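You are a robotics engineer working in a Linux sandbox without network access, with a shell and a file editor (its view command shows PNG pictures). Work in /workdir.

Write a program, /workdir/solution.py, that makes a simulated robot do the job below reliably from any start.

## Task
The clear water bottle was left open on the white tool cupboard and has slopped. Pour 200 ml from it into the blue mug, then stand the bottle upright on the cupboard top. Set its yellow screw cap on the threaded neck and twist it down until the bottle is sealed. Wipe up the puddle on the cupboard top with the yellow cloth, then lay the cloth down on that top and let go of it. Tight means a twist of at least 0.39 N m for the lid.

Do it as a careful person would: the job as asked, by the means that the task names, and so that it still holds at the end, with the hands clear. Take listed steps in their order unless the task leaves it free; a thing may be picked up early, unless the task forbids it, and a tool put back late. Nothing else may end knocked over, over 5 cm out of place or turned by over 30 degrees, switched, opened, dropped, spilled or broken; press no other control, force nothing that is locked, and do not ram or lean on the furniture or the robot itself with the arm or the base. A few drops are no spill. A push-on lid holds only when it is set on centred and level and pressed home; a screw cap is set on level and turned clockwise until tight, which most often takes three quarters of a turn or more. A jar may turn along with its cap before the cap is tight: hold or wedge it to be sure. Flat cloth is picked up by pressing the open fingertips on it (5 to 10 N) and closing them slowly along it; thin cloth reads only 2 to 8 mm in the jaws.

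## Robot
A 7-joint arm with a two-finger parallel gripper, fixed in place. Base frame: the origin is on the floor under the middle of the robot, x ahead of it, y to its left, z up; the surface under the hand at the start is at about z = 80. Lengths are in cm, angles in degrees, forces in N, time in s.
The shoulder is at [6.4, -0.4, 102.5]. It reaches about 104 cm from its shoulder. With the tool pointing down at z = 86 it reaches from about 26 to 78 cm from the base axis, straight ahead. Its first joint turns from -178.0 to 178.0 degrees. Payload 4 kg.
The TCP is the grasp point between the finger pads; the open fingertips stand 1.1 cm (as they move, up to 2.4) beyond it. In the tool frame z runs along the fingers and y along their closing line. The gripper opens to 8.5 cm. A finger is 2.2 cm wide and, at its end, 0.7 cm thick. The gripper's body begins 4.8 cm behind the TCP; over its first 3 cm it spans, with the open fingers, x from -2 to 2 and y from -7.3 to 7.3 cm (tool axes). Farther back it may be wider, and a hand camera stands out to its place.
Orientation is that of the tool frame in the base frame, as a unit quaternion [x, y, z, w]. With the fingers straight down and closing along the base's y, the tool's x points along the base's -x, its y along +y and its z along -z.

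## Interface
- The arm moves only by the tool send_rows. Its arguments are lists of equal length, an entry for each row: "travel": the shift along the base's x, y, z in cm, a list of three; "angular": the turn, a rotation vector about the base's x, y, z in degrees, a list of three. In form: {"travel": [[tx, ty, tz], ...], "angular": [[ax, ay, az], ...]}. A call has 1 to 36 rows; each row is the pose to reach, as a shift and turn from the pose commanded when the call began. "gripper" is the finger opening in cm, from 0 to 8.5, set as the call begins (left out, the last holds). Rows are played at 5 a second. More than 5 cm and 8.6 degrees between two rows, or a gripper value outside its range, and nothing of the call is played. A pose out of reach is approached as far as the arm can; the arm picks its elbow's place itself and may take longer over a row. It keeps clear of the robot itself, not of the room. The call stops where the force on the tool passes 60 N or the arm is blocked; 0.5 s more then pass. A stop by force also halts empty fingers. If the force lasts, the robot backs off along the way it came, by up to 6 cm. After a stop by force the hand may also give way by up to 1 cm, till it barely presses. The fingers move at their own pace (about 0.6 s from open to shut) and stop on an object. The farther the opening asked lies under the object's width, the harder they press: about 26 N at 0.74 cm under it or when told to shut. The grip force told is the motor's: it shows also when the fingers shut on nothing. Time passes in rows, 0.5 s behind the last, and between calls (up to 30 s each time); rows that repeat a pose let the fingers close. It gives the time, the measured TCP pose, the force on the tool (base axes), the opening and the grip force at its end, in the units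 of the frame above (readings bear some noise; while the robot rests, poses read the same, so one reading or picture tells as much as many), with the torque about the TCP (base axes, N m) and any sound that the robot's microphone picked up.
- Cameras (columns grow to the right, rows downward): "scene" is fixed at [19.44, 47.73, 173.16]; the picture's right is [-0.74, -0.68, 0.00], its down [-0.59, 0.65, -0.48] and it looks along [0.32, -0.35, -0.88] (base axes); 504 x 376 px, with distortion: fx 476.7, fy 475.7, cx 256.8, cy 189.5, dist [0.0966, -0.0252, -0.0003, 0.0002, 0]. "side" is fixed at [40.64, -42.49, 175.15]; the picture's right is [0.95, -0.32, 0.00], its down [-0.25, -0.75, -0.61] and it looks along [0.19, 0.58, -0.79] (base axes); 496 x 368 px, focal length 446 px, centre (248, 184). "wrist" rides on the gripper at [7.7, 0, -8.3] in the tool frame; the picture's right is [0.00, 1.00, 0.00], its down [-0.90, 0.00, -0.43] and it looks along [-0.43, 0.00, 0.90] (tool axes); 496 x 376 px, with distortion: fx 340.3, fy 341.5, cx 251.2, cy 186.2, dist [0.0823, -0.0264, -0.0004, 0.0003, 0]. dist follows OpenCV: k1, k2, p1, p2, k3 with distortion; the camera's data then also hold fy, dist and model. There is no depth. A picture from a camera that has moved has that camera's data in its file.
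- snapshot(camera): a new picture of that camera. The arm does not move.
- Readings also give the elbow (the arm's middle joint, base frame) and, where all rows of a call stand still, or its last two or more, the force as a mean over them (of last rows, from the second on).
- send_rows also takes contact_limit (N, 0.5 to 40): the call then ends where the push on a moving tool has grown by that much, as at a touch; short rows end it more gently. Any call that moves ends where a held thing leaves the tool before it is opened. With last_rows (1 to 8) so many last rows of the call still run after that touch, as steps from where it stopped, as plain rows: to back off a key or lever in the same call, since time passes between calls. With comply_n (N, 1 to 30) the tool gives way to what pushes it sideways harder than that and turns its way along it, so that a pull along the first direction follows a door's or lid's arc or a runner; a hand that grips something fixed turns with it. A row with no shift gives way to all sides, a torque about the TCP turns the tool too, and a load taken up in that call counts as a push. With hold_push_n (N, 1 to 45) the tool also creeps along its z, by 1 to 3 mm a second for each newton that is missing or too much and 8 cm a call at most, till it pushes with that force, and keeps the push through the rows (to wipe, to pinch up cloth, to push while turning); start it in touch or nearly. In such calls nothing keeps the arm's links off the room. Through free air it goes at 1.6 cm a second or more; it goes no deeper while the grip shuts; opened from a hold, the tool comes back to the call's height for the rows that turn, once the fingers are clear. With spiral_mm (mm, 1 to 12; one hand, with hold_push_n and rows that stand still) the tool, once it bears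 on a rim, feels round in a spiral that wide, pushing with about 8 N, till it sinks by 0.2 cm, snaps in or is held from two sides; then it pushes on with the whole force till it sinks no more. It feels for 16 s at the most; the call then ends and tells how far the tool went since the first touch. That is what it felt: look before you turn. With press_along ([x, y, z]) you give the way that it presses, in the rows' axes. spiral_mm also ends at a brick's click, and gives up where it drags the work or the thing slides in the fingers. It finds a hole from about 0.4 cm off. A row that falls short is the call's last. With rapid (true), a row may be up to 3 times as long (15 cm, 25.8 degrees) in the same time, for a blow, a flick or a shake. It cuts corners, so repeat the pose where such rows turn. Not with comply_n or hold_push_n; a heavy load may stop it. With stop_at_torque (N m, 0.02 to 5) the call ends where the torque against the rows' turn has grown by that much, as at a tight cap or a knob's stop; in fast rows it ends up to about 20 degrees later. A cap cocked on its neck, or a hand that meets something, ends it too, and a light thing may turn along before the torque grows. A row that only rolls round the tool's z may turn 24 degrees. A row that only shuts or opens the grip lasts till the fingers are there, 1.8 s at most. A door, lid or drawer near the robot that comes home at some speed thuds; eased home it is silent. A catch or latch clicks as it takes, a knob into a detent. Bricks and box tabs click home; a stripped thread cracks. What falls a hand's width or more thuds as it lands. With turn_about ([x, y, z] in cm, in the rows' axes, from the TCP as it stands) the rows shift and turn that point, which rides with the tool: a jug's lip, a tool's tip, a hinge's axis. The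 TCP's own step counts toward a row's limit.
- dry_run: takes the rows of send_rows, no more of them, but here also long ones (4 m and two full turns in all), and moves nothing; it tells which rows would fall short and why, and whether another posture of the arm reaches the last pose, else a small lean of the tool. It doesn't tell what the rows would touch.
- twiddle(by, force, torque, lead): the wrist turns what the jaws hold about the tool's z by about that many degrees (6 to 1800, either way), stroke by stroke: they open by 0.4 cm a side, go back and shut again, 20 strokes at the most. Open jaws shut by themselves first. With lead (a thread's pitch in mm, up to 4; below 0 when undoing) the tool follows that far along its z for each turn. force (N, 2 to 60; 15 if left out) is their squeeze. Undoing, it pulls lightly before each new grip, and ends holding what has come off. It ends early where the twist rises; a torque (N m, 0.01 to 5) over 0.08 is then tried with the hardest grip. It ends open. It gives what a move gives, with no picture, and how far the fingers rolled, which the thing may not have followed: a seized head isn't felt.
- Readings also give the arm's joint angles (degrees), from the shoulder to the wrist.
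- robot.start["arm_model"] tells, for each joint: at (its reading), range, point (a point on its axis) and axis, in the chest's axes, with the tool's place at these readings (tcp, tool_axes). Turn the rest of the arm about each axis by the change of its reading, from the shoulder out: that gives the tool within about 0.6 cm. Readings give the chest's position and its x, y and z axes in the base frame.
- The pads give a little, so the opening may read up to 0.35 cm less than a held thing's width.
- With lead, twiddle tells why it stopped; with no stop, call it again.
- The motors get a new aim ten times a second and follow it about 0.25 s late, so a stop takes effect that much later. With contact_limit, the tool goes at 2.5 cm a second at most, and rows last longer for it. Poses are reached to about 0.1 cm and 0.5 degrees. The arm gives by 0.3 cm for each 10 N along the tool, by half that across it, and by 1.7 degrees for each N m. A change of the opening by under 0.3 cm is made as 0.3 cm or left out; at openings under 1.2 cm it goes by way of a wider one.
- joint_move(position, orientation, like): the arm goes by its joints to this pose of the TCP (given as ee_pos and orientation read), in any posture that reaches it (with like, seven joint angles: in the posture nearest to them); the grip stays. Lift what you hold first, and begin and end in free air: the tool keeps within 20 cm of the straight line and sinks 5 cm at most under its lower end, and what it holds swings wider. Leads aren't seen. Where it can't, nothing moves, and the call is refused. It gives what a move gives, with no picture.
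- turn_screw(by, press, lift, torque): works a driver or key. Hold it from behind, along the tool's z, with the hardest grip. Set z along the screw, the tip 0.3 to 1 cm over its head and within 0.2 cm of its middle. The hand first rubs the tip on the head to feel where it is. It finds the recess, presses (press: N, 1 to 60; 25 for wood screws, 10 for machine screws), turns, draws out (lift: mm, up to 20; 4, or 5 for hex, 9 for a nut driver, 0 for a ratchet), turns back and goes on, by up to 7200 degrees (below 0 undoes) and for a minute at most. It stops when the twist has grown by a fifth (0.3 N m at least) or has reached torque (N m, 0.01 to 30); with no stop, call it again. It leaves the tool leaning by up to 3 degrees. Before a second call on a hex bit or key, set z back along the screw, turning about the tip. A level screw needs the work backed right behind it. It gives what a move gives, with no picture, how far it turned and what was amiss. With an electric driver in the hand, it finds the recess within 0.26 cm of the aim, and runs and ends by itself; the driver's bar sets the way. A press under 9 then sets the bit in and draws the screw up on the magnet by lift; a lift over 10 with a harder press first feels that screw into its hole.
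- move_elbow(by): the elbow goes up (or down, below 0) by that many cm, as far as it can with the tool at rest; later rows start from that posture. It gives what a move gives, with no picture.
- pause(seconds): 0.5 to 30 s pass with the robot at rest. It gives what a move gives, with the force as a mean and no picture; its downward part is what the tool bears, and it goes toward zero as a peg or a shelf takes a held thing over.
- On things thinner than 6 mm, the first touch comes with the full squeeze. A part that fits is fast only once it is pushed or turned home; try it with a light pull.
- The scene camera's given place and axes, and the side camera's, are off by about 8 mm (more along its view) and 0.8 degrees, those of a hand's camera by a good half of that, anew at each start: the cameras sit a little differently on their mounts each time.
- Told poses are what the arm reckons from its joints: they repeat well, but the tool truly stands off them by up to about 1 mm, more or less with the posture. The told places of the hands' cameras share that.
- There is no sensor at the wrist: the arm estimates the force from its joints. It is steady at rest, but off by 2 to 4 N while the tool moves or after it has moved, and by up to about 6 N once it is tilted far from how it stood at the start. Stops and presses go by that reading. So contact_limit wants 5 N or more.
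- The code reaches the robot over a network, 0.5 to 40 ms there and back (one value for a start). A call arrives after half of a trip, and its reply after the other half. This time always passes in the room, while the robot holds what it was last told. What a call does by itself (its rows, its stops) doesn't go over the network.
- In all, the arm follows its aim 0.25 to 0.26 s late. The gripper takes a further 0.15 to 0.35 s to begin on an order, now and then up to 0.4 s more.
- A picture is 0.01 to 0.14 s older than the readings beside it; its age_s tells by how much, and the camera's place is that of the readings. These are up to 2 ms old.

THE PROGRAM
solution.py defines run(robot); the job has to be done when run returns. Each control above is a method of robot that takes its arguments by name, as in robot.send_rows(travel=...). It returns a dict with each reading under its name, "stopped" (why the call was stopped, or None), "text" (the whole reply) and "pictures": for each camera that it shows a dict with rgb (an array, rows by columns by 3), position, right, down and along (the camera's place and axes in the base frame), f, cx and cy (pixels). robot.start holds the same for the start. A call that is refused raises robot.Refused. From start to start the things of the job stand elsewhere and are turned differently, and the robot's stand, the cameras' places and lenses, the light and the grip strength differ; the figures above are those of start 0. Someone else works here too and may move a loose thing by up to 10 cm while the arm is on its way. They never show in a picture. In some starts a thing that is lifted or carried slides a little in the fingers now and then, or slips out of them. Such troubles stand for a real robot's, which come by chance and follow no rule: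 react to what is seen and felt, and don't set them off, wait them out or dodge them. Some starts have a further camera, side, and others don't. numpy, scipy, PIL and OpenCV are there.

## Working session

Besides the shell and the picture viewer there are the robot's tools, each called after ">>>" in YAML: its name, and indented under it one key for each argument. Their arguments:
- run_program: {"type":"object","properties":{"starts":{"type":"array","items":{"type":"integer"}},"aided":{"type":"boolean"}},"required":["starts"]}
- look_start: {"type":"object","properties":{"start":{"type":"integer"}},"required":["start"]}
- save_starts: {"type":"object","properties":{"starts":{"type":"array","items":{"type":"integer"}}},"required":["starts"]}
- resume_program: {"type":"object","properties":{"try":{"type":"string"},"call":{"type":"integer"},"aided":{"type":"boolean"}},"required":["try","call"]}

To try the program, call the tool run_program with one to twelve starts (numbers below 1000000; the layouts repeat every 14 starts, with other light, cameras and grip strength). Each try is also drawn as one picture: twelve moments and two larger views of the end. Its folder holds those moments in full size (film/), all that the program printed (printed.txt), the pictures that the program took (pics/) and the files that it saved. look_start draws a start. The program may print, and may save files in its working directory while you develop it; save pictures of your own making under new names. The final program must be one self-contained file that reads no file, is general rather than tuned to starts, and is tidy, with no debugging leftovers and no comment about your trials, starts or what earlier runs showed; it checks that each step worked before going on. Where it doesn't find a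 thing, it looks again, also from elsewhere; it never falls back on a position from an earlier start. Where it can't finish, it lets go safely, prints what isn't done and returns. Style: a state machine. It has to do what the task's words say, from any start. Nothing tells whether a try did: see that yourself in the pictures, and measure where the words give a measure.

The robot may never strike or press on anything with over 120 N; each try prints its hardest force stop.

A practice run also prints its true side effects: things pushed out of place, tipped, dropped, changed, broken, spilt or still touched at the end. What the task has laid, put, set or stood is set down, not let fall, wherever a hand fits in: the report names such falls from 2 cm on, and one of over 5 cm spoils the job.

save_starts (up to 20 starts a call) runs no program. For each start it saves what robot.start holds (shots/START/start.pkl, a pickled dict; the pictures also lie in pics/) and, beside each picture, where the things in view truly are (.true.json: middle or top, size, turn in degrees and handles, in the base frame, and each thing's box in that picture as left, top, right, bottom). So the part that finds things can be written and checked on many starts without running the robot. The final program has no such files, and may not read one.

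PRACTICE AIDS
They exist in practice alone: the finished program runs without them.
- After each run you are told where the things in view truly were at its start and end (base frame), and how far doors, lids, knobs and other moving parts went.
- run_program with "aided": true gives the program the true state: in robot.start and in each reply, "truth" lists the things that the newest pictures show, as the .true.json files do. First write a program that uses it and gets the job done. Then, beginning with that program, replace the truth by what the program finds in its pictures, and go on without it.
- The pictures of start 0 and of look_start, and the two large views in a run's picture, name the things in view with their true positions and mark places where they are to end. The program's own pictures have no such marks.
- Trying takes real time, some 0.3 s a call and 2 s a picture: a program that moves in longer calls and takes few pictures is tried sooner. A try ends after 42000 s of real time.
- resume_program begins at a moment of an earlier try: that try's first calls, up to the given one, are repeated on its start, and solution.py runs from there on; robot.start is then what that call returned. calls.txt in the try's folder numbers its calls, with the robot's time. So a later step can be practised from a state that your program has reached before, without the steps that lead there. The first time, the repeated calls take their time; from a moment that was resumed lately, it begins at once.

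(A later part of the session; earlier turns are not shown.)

>>> run_program:
  starts: [22,26,31,9,11,20]
  aided: true

```text
start 22: the program ran to its end; ended at 371 s after 212 calls; force stops 0; side effects: none; picture: runs/042_start22/film.png
truly, at the start (base frame, cm): water bottle middle [53.9, 62.9, 90.6], turned 49.0 degrees; mug middle [29.5, 62.6, 84.7], turned 140.0 degrees; tool cupboard top top [63.0, 48.6, 80.0], turned 0.0 degrees; microfibre cloth middle [38.8, 41.3, 80.3], its own corners [[50.6, 52.7, 80.5], [28.2, 53.2, 80.3], [27.5, 30.6, 80.4], [49.9, 30.1, 80.3]], 100% lying open
truly, at the end (base frame, cm): water bottle middle [45.7, 59.0, 90.6], turned -115.0 degrees; mug middle [29.5, 62.6, 84.7], turned 140.0 degrees; tool cupboard top top [63.0, 48.6, 80.0], turned 0.0 degrees; microfibre cloth middle [37.5, 38.3, 81.9], its own corners [[42.7, 44.1, 80.5], [35.0, 40.9, 80.4], [27.6, 35.4, 80.3], [37.9, 31.6, 80.4]], 33% lying open; masking tape middle [85.0, 38.0, 81.2], turned 180.0 degrees; top left parts cabinet drawer middle [63.5, 59.1, 103.4], slid to 0.0 (shut 0.0, open 12.5); middle left parts cabinet drawer middle [63.5, 59.1, 93.7], slid to 0.0 (shut 0.0, open 12.5); top second parts cabinet drawer middle [73.2, 59.1, 103.4], slid to 0.0 (shut 0.0, open 12.5); middle second parts cabinet drawer middle [73.2, 59.1, 93.7], slid to 0.0 (shut 0.0, open 12.5); lid middle [45.7, 59.0, 101.0], turned -179.0 degrees; nut middle [64.7, 56.7, 81.6], turned -65.0 degrees; bottom left parts cabinet drawer middle [63.5, 59.1, 84.0], slid to 0.0 (shut 0.0, open 12.5); top third parts cabinet drawer middle [82.9, 59.1, 103.4], slid to 0.0 (shut 0.0, open 12.5); washer middle [74.4, 56.7, 81.3], turned -65.0 degrees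; bottom second parts cabinet drawer middle [73.2, 59.1, 84.0], slid to 0.0 (shut 0.0, open 12.5); middle third parts cabinet drawer middle [82.9, 59.1, 93.7], slid to 0.0 (shut 0.0, open 12.5)
truly, parts that move: top left parts cabinet drawer slides from 0 (shut) to 125 (open) mm: 0 at the start, 0 to 0 on the way, 0 at the end; middle left parts cabinet drawer slides from 0 (shut) to 125 (open) mm: 0 at the start, 0 to 0 on the way, 0 at the end; top second parts cabinet drawer slides from 0 (shut) to 125 (open) mm: 0 at the start, 0 to 0 on the way, 0 at the end; middle second parts cabinet drawer slides from 0 (shut) to 125 (open) mm: 0 at the start, 0 to 0 on the way, 0 at the end; bottom left parts cabinet drawer slides from 0 (shut) to 125 (open) mm: 0 at the start, 0 to 0 on the way, 0 at the end; top third parts cabinet drawer slides from 0 (shut) to 125 (open) mm: 0 at the start, 0 to 0 on the way, 0 at the end; bottom second parts cabinet drawer slides from 0 (shut) to 125 (open) mm: 0 at the start, 0 to 0 on the way, 0 at the end; middle third parts cabinet drawer slides from 0 (shut) to 125 (open) mm: 0 at the start, 0 to 0 on the way, 0 at the end
The mug holds 200 ml.
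The cap took a twist of 0.43 N m.
The job is done.
survey / take_bottle / pour / stand_bottle / check_mug / take_bottle / release_bottle / take_bottle / pour / stand_bottle / check_mug / take_cap / set_cap / thread_cap / tighten_cap / twist_in_corner / check_puddle / take_cloth / wipe / lay_cloth / check_top

start 26: the program ran to its end; ended at 394 s after 207 calls; force stops 0; side effects: none; picture: runs/042_start26/film.png
truly, at the start (base frame, cm): water bottle middle [66.9, 33.7, 90.6], turned -79.0 degrees; mug middle [51.1, 48.4, 84.7], turned 36.0 degrees; tool cupboard top top [68.3, 14.6, 80.0], turned -45.0 degrees; microfibre cloth middle [46.0, 26.5, 80.3], its own corners [[62.4, 26.3, 80.5], [46.9, 42.5, 80.3], [30.5, 26.9, 80.4], [46.0, 10.7, 80.3]], 100% lying open
truly, at the end (base frame, cm): water bottle middle [66.3, 32.9, 90.6], turned -163.0 degrees; mug middle [51.1, 48.4, 84.7], turned 36.0 degrees; tool cupboard top top [68.3, 14.6, 80.0], turned -45.0 degrees; microfibre cloth middle [42.6, 25.5, 81.9], its own corners [[50.6, 24.6, 80.4], [40.0, 29.7, 80.3], [32.8, 29.0, 80.3], [42.6, 18.3, 80.3]], 31% lying open; top left parts cabinet drawer middle [76.1, 21.7, 103.4], slid to 0.0 (shut 0.0, open 12.5); middle left parts cabinet drawer middle [76.1, 21.7, 93.7], slid to 0.0 (shut 0.0, open 12.5); lid middle [66.3, 32.9, 101.0], turned 28.0 degrees; top second parts cabinet drawer middle [82.9, 14.8, 103.4], slid to 0.0 (shut 0.0, open 12.5); middle second parts cabinet drawer middle [82.9, 14.8, 93.7], slid to 0.0 (shut 0.0, open 12.5); nut middle [75.2, 19.2, 81.6], turned -110.0 degrees; bottom left parts cabinet drawer middle [76.1, 21.7, 84.0], slid to 0.0 (shut 0.0, open 12.5); masking tape middle [76.4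, -8.5, 81.2], turned 135.0 degrees; bottom second parts cabinet drawer middle [82.9, 14.8, 84.0], slid to 0.0 (shut 0.0, open 12.5); washer middle [82.1, 12.3, 81.3], turned -110.0 degrees; top third parts cabinet drawer middle [89.8, 8.0, 103.4], slid to 0.0 (shut 0.0, open 12.5); middle third parts cabinet drawer middle [89.8, 8.0, 93.7], slid to 0.0 (shut 0.0, open 12.5)
truly, parts that move: top left parts cabinet drawer slides from 0 (shut) to 125 (open) mm: 0 at the start, 0 to 0 on the way, 0 at the end; middle left parts cabinet drawer slides from 0 (shut) to 125 (open) mm: 0 at the start, 0 to 0 on the way, 0 at the end; top second parts cabinet drawer slides from 0 (shut) to 125 (open) mm: 0 at the start, 0 to 0 on the way, 0 at the end; middle second parts cabinet drawer slides from 0 (shut) to 125 (open) mm: 0 at the start, 0 to 0 on the way, 0 at the end; bottom left parts cabinet drawer slides from 0 (shut) to 125 (open) mm: 0 at the start, 0 to 0 on the way, 0 at the end; top third parts cabinet drawer slides from 0 (shut) to 125 (open) mm: 0 at the start, 0 to 0 on the way, 0 at the end; bottom second parts cabinet drawer slides from 0 (shut) to 125 (open) mm: 0 at the start, 0 to 0 on the way, 0 at the end; middle third parts cabinet drawer slides from 0 (shut) to 125 (open) mm: 0 at the start, 0 to 0 on the way, 0 at the end
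The mug holds 210 ml.
The cap took a twist of 0.48 N m.
The job is done.
survey / take_bottle / pour / stand_bottle / check_mug / take_bottle / pour / stand_bottle / check_mug / take_cap / set_cap / thread_cap / tighten_cap / twist_in_corner / check_puddle / take_cloth / wipe / lay_cloth / check_top

start 31: the program ran to its end; ended at 401 s after 223 calls; force stops 0; side effects: none; picture: runs/042_start31/film.png
truly, at the start (base frame, cm): water bottle middle [60.6, 31.2, 90.6], turned -95.0 degrees; mug middle [47.4, 46.4, 84.7], turned -9.0 degrees; tool cupboard top top [61.2, 14.6, 80.0], turned -45.0 degrees; microfibre cloth middle [39.0, 26.5, 80.3], its own corners [[55.3, 26.3, 80.5], [39.9, 42.5, 80.3], [23.4, 26.9, 80.4], [38.9, 10.7, 80.3]], 100% lying open; top left parts cabinet drawer middle [69.0, 21.7, 103.4], slid to 0.0 (shut 0.0, open 12.5); middle left parts cabinet drawer middle [69.0, 21.7, 93.7], slid to 0.0 (shut 0.0, open 12.5); nut middle [68.2, 19.2, 91.3], turned -110.0 degrees; top second parts cabinet drawer middle [75.9, 14.8, 103.4], slid to 0.0 (shut 0.0, open 12.5); lid middle [55.2, 14.1, 80.6], turned 135.0 degrees; middle second parts cabinet drawer middle [75.9, 14.8, 93.7], slid to 0.0 (shut 0.0, open 12.5); bottom left parts cabinet drawer middle [69.0, 21.7, 84.0], slid to 0.0 (shut 0.0, open 12.5)
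truly, at the end (base frame, cm): water bottle middle [59.9, 32.7, 90.6], turned 103.0 degrees; mug middle [47.4, 46.4, 84.7], turned -9.0 degrees; tool cupboard top top [61.2, 14.6, 80.0], turned -45.0 degrees; microfibre cloth middle [36.1, 24.8, 81.9], its own corners [[40.6, 24.5, 80.2], [30.2, 28.1, 80.3], [26.3, 28.0, 80.3], [36.3, 19.1, 80.6]], 32% lying open; top left parts cabinet drawer middle [69.0, 21.7, 103.4], slid to 0.0 (shut 0.0, open 12.5); middle left parts cabinet drawer middle [69.0, 21.7, 93.7], slid to 0.0 (shut 0.0, open 12.5); lid middle [59.9, 32.7, 101.0], turned 22.0 degrees; top second parts cabinet drawer middle [75.9, 14.8, 103.4], slid to 0.0 (shut 0.0, open 12.5); middle second parts cabinet drawer middle [75.9, 14.8, 93.7], slid to 0.0 (shut 0.0, open 12.5); nut middle [68.2, 19.2, 81.6], turned -110.0 degrees; bottom left parts cabinet drawer middle [69.0, 21.7, 84.0], slid to 0.0 (shut 0.0, open 12.5); masking tape middle [69.3, -8.5, 81.2], turned 135.0 degrees; bottom second parts cabinet drawer middle [75.9, 14.8, 84.0], slid to 0.0 (shut 0.0, open 12.5); washer middle [75.0, 12.3, 81.3], turned -110.0 degrees; top third parts cabinet drawer middle [82.7, 8.0, 103.4], slid to 0.0 (shut 0.0, open 12.5); middle third parts cabinet drawer middle [82.7, 8.0, 93.7], slid to 0.0 (shut 0.0, open 12.5)
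truly, parts that move: top left parts cabinet drawer slides from 0 (shut) to 125 (open) mm: 0 at the start, 0 to 0 on the way, 0 at the end; middle left parts cabinet drawer slides from 0 (shut) to 125 (open) mm: 0 at the start, 0 to 0 on the way, 0 at the end; top second parts cabinet drawer slides from 0 (shut) to 125 (open) mm: 0 at the start, 0 to 0 on the way, 0 at the end; middle second parts cabinet drawer slides from 0 (shut) to 125 (open) mm: 0 at the start, 0 to 0 on the way, 0 at the end; bottom left parts cabinet drawer slides from 0 (shut) to 125 (open) mm: 0 at the start, 0 to 0 on the way, 0 at the end; middle third parts cabinet drawer slides from 0 (shut) to 125 (open) mm: 0 at the start, 0 to 0 on the way, 0 at the end; bottom second parts cabinet drawer slides from 0 (shut) to 125 (open) mm: 0 at the start, 0 to 0 on the way, 0 at the end; top third parts cabinet drawer slides from 0 (shut) to 125 (open) mm: 0 at the start, 0 to 0 on the way, 0 at the end
The mug holds 199 ml.
The cap took a twist of 0.79 N m.
The job is done.
survey / take_bottle / pour / stand_bottle / check_mug / take_bottle / pour / stand_bottle / check_mug / take_cap / set_cap / thread_cap / tighten_cap / twist_in_corner / check_puddle / take_cloth / wipe / lay_cloth / check_top

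start 9: the program ran to its end; ended at 518 s after 296 calls; force stops 0; side effects: none; picture: runs/042_start9/film.png
truly, at the start (base frame, cm): water bottle middle [68.8, 23.1, 90.6], turned 165.0 degrees; mug middle [55.4, 35.4, 84.7], turned 131.0 degrees; tool cupboard top top [68.3, 7.5, 80.0], turned -45.0 degrees; microfibre cloth middle [46.0, 19.4, 80.3], its own corners [[62.4, 19.2, 80.5], [46.9, 35.4, 80.3], [30.5, 19.9, 80.4], [46.0, 3.7, 80.3]], 100% lying open; top left parts cabinet drawer middle [76.1, 14.6, 103.4], slid to 0.0 (shut 0.0, open 12.5); lid middle [62.2, 7.1, 80.6], turned 135.0 degrees
truly, at the end (base frame, cm): water bottle middle [61.6, 23.5, 90.8], turned -131.0 degrees; mug middle [55.4, 35.4, 84.7], turned 131.0 degrees; tool cupboard top top [68.3, 7.5, 80.0], turned -45.0 degrees; microfibre cloth middle [46.0, 19.4, 80.3], its own corners [[62.4, 19.2, 80.5], [46.9, 35.4, 80.3], [30.5, 19.9, 80.4], [46.0, 3.7, 80.3]], 100% lying open; lid middle [61.9, 7.0, 80.6], turned 141.0 degrees; bottom left parts cabinet drawer middle [76.1, 14.6, 84.0], slid to 0.0 (shut 0.0, open 12.5); middle left parts cabinet drawer middle [76.1, 14.6, 93.7], slid to 0.0 (shut 0.0, open 12.5); top left parts cabinet drawer middle [76.1, 14.6, 103.4], slid to 0.0 (shut 0.0, open 12.5); bottom second parts cabinet drawer middle [82.9, 7.8, 84.0], slid to 0.0 (shut 0.0, open 12.5); middle second parts cabinet drawer middle [82.9, 7.8, 93.7], slid to 0.0 (shut 0.0, open 12.5); top second parts cabinet drawer middle [82.9, 7.8, 103.4], slid to 0.0 (shut 0.0, open 12.5); masking tape middle [76.4, -15.6, 81.2], turned 135.0 degrees; bottom third parts cabinet drawer middle [89.8, 0.9, 84.0], slid to 0.0 (shut 0.0, open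 12.5); middle third parts cabinet drawer middle [89.8, 0.9, 93.7], slid to 0.0 (shut 0.0, open 12.5); angle bracket middle [89.9, 1.0, 93.9], turned -135.0 degrees; top third parts cabinet drawer middle [89.8, 0.9, 103.4], slid to 0.0 (shut 0.0, open 12.5)
truly, parts that move: top left parts cabinet drawer slides from 0 (shut) to 125 (open) mm: 0 at the start, 0 to 0 on the way, 0 at the end; middle left parts cabinet drawer slides from 0 (shut) to 125 (open) mm: 0 at the start, 0 to 0 on the way, 0 at the end; top second parts cabinet drawer slides from 0 (shut) to 125 (open) mm: 0 at the start, 0 to 0 on the way, 0 at the end; middle second parts cabinet drawer slides from 0 (shut) to 125 (open) mm: 0 at the start, 0 to 0 on the way, 0 at the end; bottom left parts cabinet drawer slides from 0 (shut) to 125 (open) mm: 0 at the start, 0 to 0 on the way, 0 at the end; top third parts cabinet drawer slides from 0 (shut) to 125 (open) mm: 0 at the start, 0 to 0 on the way, 0 at the end; bottom second parts cabinet drawer slides from 0 (shut) to 125 (open) mm: 0 at the start, 0 to 0 on the way, 0 at the end; middle third parts cabinet drawer slides from 0 (shut) to 125 (open) mm: 0 at the start, 0 to 0 on the way, 0 at the end
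The mug holds 199 ml.
Stopped: the step 'set_cap' keeps failing.
Not done: seal the bottle, wipe up the puddle, lay the cloth down.
survey / take_bottle / pour / stand_bottle / check_mug / take_bottle / pour / stand_bottle / release_bottle / take_bottle / stand_bottle / check_mug / take_cap / set_cap / set_cap / put_cap_back / take_cap / set_cap / set_cap / put_cap_back / take_cap / set_cap / set_cap / put_cap_back / take_cap / set_cap / set_cap / put_cap_back / take_cap / set_cap / set_cap / put_cap_back / take_cap

start 11: the program ran to its end; ended at 453 s after 263 calls; force stops 0; side effects: none; picture: runs/042_start11/film.png
truly, at the start (base frame, cm): water bottle middle [58.9, 29.6, 90.6], turned 167.0 degrees; mug middle [45.4, 40.3, 84.7], turned -76.0 degrees; tool cupboard top top [61.2, 7.5, 80.0], turned -45.0 degrees; microfibre cloth middle [39.0, 19.4, 80.3], its own corners [[55.3, 19.2, 80.5], [39.9, 35.4, 80.3], [23.4, 19.9, 80.4], [38.9, 3.7, 80.3]], 100% lying open; top left parts cabinet drawer middle [69.0, 14.6, 103.4], slid to 0.0 (shut 0.0, open 12.5); top second parts cabinet drawer middle [75.9, 7.8, 103.4], slid to 0.0 (shut 0.0, open 12.5); lid middle [55.2, 7.1, 80.6], turned 135.0 degrees; middle left parts cabinet drawer middle [69.0, 14.6, 93.7], slid to 0.0 (shut 0.0, open 12.5); washer middle [75.0, 5.2, 91.0], turned -110.0 degrees; middle second parts cabinet drawer middle [75.9, 7.8, 93.7], slid to 0.0 (shut 0.0, open 12.5); top third parts cabinet drawer middle [82.7, 0.9, 103.4], slid to 0.0 (shut 0.0, open 12.5); masking tape middle [69.3, -15.6, 81.2], turned 135.0 degrees; washer middle [77.2, 10.8, 91.0], turned -135.0 degrees; middle third parts cabinet drawer middle [82.7, 0.9, 93.7], slid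 to 0.0 (shut 0.0, open 12.5); bottom left parts cabinet drawer middle [69.0, 14.6, 84.0], slid to 0.0 (shut 0.0, open 12.5); nut middle [68.2, 12.1, 81.6], turned -110.0 degrees
truly, at the end (base frame, cm): water bottle middle [56.2, 25.5, 90.6], turned -17.0 degrees; mug middle [45.4, 40.3, 84.7], turned -76.0 degrees; tool cupboard top top [61.2, 7.5, 80.0], turned -45.0 degrees; microfibre cloth middle [36.2, 18.3, 81.9], its own corners [[42.0, 19.8, 80.3], [34.4, 23.2, 80.3], [27.6, 23.9, 80.3], [33.9, 12.5, 80.3]], 31% lying open; top left parts cabinet drawer middle [69.0, 14.6, 103.4], slid to 0.0 (shut 0.0, open 12.5); lid middle [56.2, 25.5, 101.0], turned 120.0 degrees; middle left parts cabinet drawer middle [69.0, 14.6, 93.7], slid to 0.0 (shut 0.0, open 12.5); top second parts cabinet drawer middle [75.9, 7.8, 103.4], slid to 0.0 (shut 0.0, open 12.5); washer middle [75.0, 5.2, 91.0], turned -110.0 degrees; middle second parts cabinet drawer middle [75.9, 7.8, 93.7], slid to 0.0 (shut 0.0, open 12.5); bottom left parts cabinet drawer middle [69.0, 14.6, 84.0], slid to 0.0 (shut 0.0, open 12.5); nut middle [68.2, 12.1, 81.6], turned -110.0 degrees; bottom second parts cabinet drawer middle [75.9, 7.8, 84.0], slid to 0.0 (shut 0.0, open 12.5); washer middle [75.0, 5.2, 81.3], turned -110.0 degrees; masking tape middle [69.3, -15.6, 81.2], turned 135.0 degrees; top third parts cabinet drawer middle [82.7, 0.9, 103.4], slid to 0.0 (shut 0.0, open 12.5)
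truly, parts that move: top left parts cabinet drawer slides from 0 (shut) to 125 (open) mm: 0 at the start, 0 to 0 on the way, 0 at the end; top second parts cabinet drawer slides from 0 (shut) to 125 (open) mm: 0 at the start, 0 to 0 on the way, 0 at the end; middle left parts cabinet drawer slides from 0 (shut) to 125 (open) mm: 0 at the start, 0 to 0 on the way, 0 at the end; middle second parts cabinet drawer slides from 0 (shut) to 125 (open) mm: 0 at the start, 0 to 0 on the way, 0 at the end; top third parts cabinet drawer slides from 0 (shut) to 125 (open) mm: 0 at the start, 0 to 0 on the way, 0 at the end; middle third parts cabinet drawer slides from 0 (shut) to 125 (open) mm: 0 at the start, 0 to 0 on the way, 0 at the end; bottom left parts cabinet drawer slides from 0 (shut) to 125 (open) mm: 0 at the start, 0 to 0 on the way, 0 at the end; bottom second parts cabinet drawer slides from 0 (shut) to 125 (open) mm: 0 at the start, 0 to 0 on the way, 0 at the end
The mug holds 196 ml.
The cap took a twist of 0.42 N m.
The job is done.
survey / take_bottle / pour / stand_bottle / check_mug / take_bottle / pour / stand_bottle / check_mug / take_cap / set_cap / set_cap / put_cap_back / take_cap / set_cap / set_cap / thread_cap / tighten_cap / twist_in_corner / check_puddle / take_cloth / wipe / lay_cloth / check_top

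start 20: the program ran to its end; ended at 386 s after 239 calls; force stops 0; side effects: none; picture: runs/042_start20/film.png
truly, at the start (base frame, cm): water bottle middle [61.9, 21.5, 90.6], turned 62.0 degrees; mug middle [53.3, 30.9, 84.7], turned -69.0 degrees; tool cupboard top top [64.8, 4.0, 80.0], turned -45.0 degrees; microfibre cloth middle [42.5, 15.9, 80.3], its own corners [[58.9, 15.7, 80.5], [43.4, 31.9, 80.3], [27.0, 16.3, 80.4], [42.4, 0.1, 80.3]], 100% lying open; top left parts cabinet drawer middle [72.5, 11.1, 103.4], slid to 0.0 (shut 0.0, open 12.5); middle left parts cabinet drawer middle [72.5, 11.1, 93.7], slid to 0.0 (shut 0.0, open 12.5); nut middle [71.7, 8.6, 91.3], turned -110.0 degrees; lid middle [58.7, 3.5, 80.6], turned 135.0 degrees; top second parts cabinet drawer middle [79.4, 4.2, 103.4], slid to 0.0 (shut 0.0, open 12.5); middle second parts cabinet drawer middle [79.4, 4.2, 93.7], slid to 0.0 (shut 0.0, open 12.5); bottom left parts cabinet drawer middle [72.5, 11.1, 84.0], slid to 0.0 (shut 0.0, open 12.5); washer middle [78.6, 1.7, 91.0], turned -110.0 degrees; nut middle [71.7, 8.6, 81.6], turned -110.0 degrees; top third parts cabinet drawer middle [86.2, -2.6, 103.4], slid to 0.0 (shut 0.0, open 12.5); bottom second parts cabinet drawer middle [79.4, 4.2, 84.0], slid to 0.0 (shut 0.0, open 12.5)
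truly, at the end (base frame, cm): water bottle middle [59.5, 22.4, 90.6], turned 76.0 degrees; mug middle [53.3, 30.9, 84.7], turned -69.0 degrees; tool cupboard top top [64.8, 4.0, 80.0], turned -45.0 degrees; microfibre cloth middle [42.5, 15.9, 80.3], its own corners [[58.9, 15.7, 80.5], [43.4, 31.9, 80.3], [27.0, 16.3, 80.4], [42.4, 0.1, 80.3]], 100% lying open; lid middle [59.5, 7.3, 80.6], turned 148.0 degrees; nut middle [71.7, 8.6, 81.6], turned -110.0 degrees; bottom left parts cabinet drawer middle [72.5, 11.1, 84.0], slid to 0.0 (shut 0.0, open 12.5); middle left parts cabinet drawer middle [72.5, 11.1, 93.7], slid to 0.0 (shut 0.0, open 12.5); washer middle [78.6, 1.7, 91.0], turned -110.0 degrees; washer middle [78.6, 1.7, 81.3], turned -110.0 degrees; bottom second parts cabinet drawer middle [79.4, 4.2, 84.0], slid to 0.0 (shut 0.0, open 12.5); middle second parts cabinet drawer middle [79.4, 4.2, 93.7], slid to 0.0 (shut 0.0, open 12.5); top left parts cabinet drawer middle [72.5, 11.1, 103.4], slid to 0.0 (shut 0.0, open 12.5); top second parts cabinet drawer middle [79.4, 4.2, 103.4], slid to 0.0 (shut 0.0, open 12.5); masking tape middle [72.8, -19.1, 81.2], turned 135.0 degrees; bottom third parts cabinet drawer middle [86.2, -2.6, 84.0], slid to 0.0 (shut 0.0, open 12.5)
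truly, parts that move: top left parts cabinet drawer slides from 0 (shut) to 125 (open) mm: 0 at the start, 0 to 0 on the way, 0 at the end; middle left parts cabinet drawer slides from 0 (shut) to 125 (open) mm: 0 at the start, 0 to 0 on the way, 0 at the end; top second parts cabinet drawer slides from 0 (shut) to 125 (open) mm: 0 at the start, 0 to 0 on the way, 0 at the end; middle second parts cabinet drawer slides from 0 (shut) to 125 (open) mm: 0 at the start, 0 to 0 on the way, 0 at the end; bottom left parts cabinet drawer slides from 0 (shut) to 125 (open) mm: 0 at the start, 0 to 0 on the way, 0 at the end; top third parts cabinet drawer slides from 0 (shut) to 125 (open) mm: 0 at the start, 0 to 0 on the way, 0 at the end; bottom second parts cabinet drawer slides from 0 (shut) to 125 (open) mm: 0 at the start, 0 to 0 on the way, 0 at the end; middle third parts cabinet drawer slides from 0 (shut) to 125 (open) mm: 0 at the start, 0 to 0 on the way, 0 at the end
The mug holds 214 ml.
Stopped: the step 'set_cap' keeps failing.
Not done: seal the bottle, wipe up the puddle, lay the cloth down.
survey / take_bottle / pour / stand_bottle / check_mug / take_cap / set_cap / set_cap / put_cap_back / take_cap / set_cap / set_cap / put_cap_back / take_cap / set_cap / set_cap / put_cap_back / take_cap / set_cap / set_cap / put_cap_back / take_cap / set_cap / put_cap_back / take_cap / set_cap / put_cap_back / take_cap
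```

```bash
cd /workdir && ls && wc -l src/*.py && cat runs/042_start9/log.txt | cut -c1-220
```

```text
dev
pics
runs
shots
solution.py
solution_041.py
src
src_bak1
src_bak2
start0
view
  430 src/p1_core.py
  257 src/p2_vision.py
  286 src/p3_eyes.py
  243 src/p4_job.py
  542 src/p5_job.py
 1758 total
survey #1-13 t=24 cpu=4 | cap 0.11 bottle 0.14 mug 0.09 tape 0.07
take_bottle #14-22 t=38 cpu=1 | cap 0.11 mug 0.10 tape 0.11 inhand [0.09 0.02 0.17]
   flow poured 180 fill 330
pour #23-46 t=67 cpu=1 | cap 0.11 mug 0.10 tape 0.11 ML 180 left 150 inhand [ 0.12 -0.01  0.15]
stand_bottle #47-58 t=82 cpu=1 | cap 0.11 mug 0.10 tape 0.11 bottle 0.29
check_mug #59-76 t=119 cpu=3 | cap 0.13 mug 0.13 tape 0.07 bottle 0.12 ML 187 left 150
take_bottle #77-88 t=141 cpu=0 | cap 0.13 mug 0.13 tape 0.07 inhand [-0.21 -0.07  0.14]
   flow poured 11 fill 145
pour #89-108 t=165 cpu=1 | cap 0.13 mug 0.13 tape 0.07 ML 198 left 134 inhand [-0.14  0.04  0.08]
stand_bottle #109-114 t=171 cpu=0 | cap 0.13 mug 0.13 tape 0.07
release_bottle #115-118 t=177 cpu=0 | cap 0.16 mug 0.14 tape 0.05 bottle 2.17
take_bottle #119-127 t=187 cpu=0 | cap 0.18 mug 0.18 tape 0.03 inhand [-0.05  0.04 -1.6 ]
stand_bottle #128-133 t=195 cpu=0 | cap 0.18 mug 0.18 tape 0.03 bottle 0.72
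check_mug #134-140 t=206 cpu=1 | cap 0.18 mug 0.17 tape 0.08 bottle 0.78 ML 199 left 134
take_cap #141-149 t=221 cpu=0 | mug 0.17 tape 0.08 bottle 0.79
set_cap #150-156 t=231 cpu=0 | mug 0.18 tape 0.09 bottle 0.60 REL 13.0 lid z 103.2
set_cap #157-163 t=239 cpu=0 | mug 0.18 tape 0.08 bottle 0.49 REL 12.0 lid z 103.3
put_cap_back #164-171 t=260 cpu=0 | mug 0.18 tape 0.08 bottle 0.49 cap 0.14
take_cap #172-178 t=276 cpu=0 | mug 0.17 tape 0.08 bottle 0.49
set_cap #179-185 t=287 cpu=0 | mug 0.18 tape 0.08 bottle 0.56 REL 10.0 lid z 103.3
set_cap #186-191 t=295 cpu=0 | mug 0.18 tape 0.08 bottle 0.56 REL 10.0 lid z 103.3
put_cap_back #192-199 t=314 cpu=0 | mug 0.18 tape 0.08 bottle 0.56 cap 0.13
take_cap #200-206 t=330 cpu=0 | mug 0.17 tape 0.08 bottle 0.56
set_cap #207-213 t=341 cpu=0 | mug 0.17 tape 0.08 bottle 0.60 REL 10.0 lid z 103.4
set_cap #214-219 t=348 cpu=0 | mug 0.17 tape 0.09 bottle 0.59 REL 10.0 lid z 103.4
put_cap_back #220-227 t=368 cpu=0 | mug 0.17 tape 0.09 bottle 0.59 cap 0.15
take_cap #228-234 t=384 cpu=0 | mug 0.16 tape 0.09 bottle 0.59
set_cap #235-241 t=394 cpu=0 | mug 0.16 tape 0.09 bottle 0.58 REL 11.0 lid z 103.4
set_cap #242-248 t=402 cpu=0 | mug 0.16 tape 0.09 bottle 0.48 REL 11.0 lid z 103.5
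put_cap_back #249-256 t=422 cpu=0 | mug 0.16 tape 0.09 bottle 0.48 cap 0.11
take_cap #257-263 t=438 cpu=0 | mug 0.16 tape 0.09 bottle 0.49
set_cap #264-269 t=447 cpu=0 | mug 0.16 tape 0.09 bottle 0.54 REL 9.0 lid z 103.2
set_cap #270-275 t=455 cpu=0 | mug 0.16 tape 0.09 bottle 0.47 REL 9.0 lid z 103.4
put_cap_back #276-283 t=475 cpu=0 | mug 0.16 tape 0.09 bottle 0.47 cap 0.15
take_cap #284-290 t=491 cpu=0 | mug 0.15 tape 0.09 bottle 0.47
```

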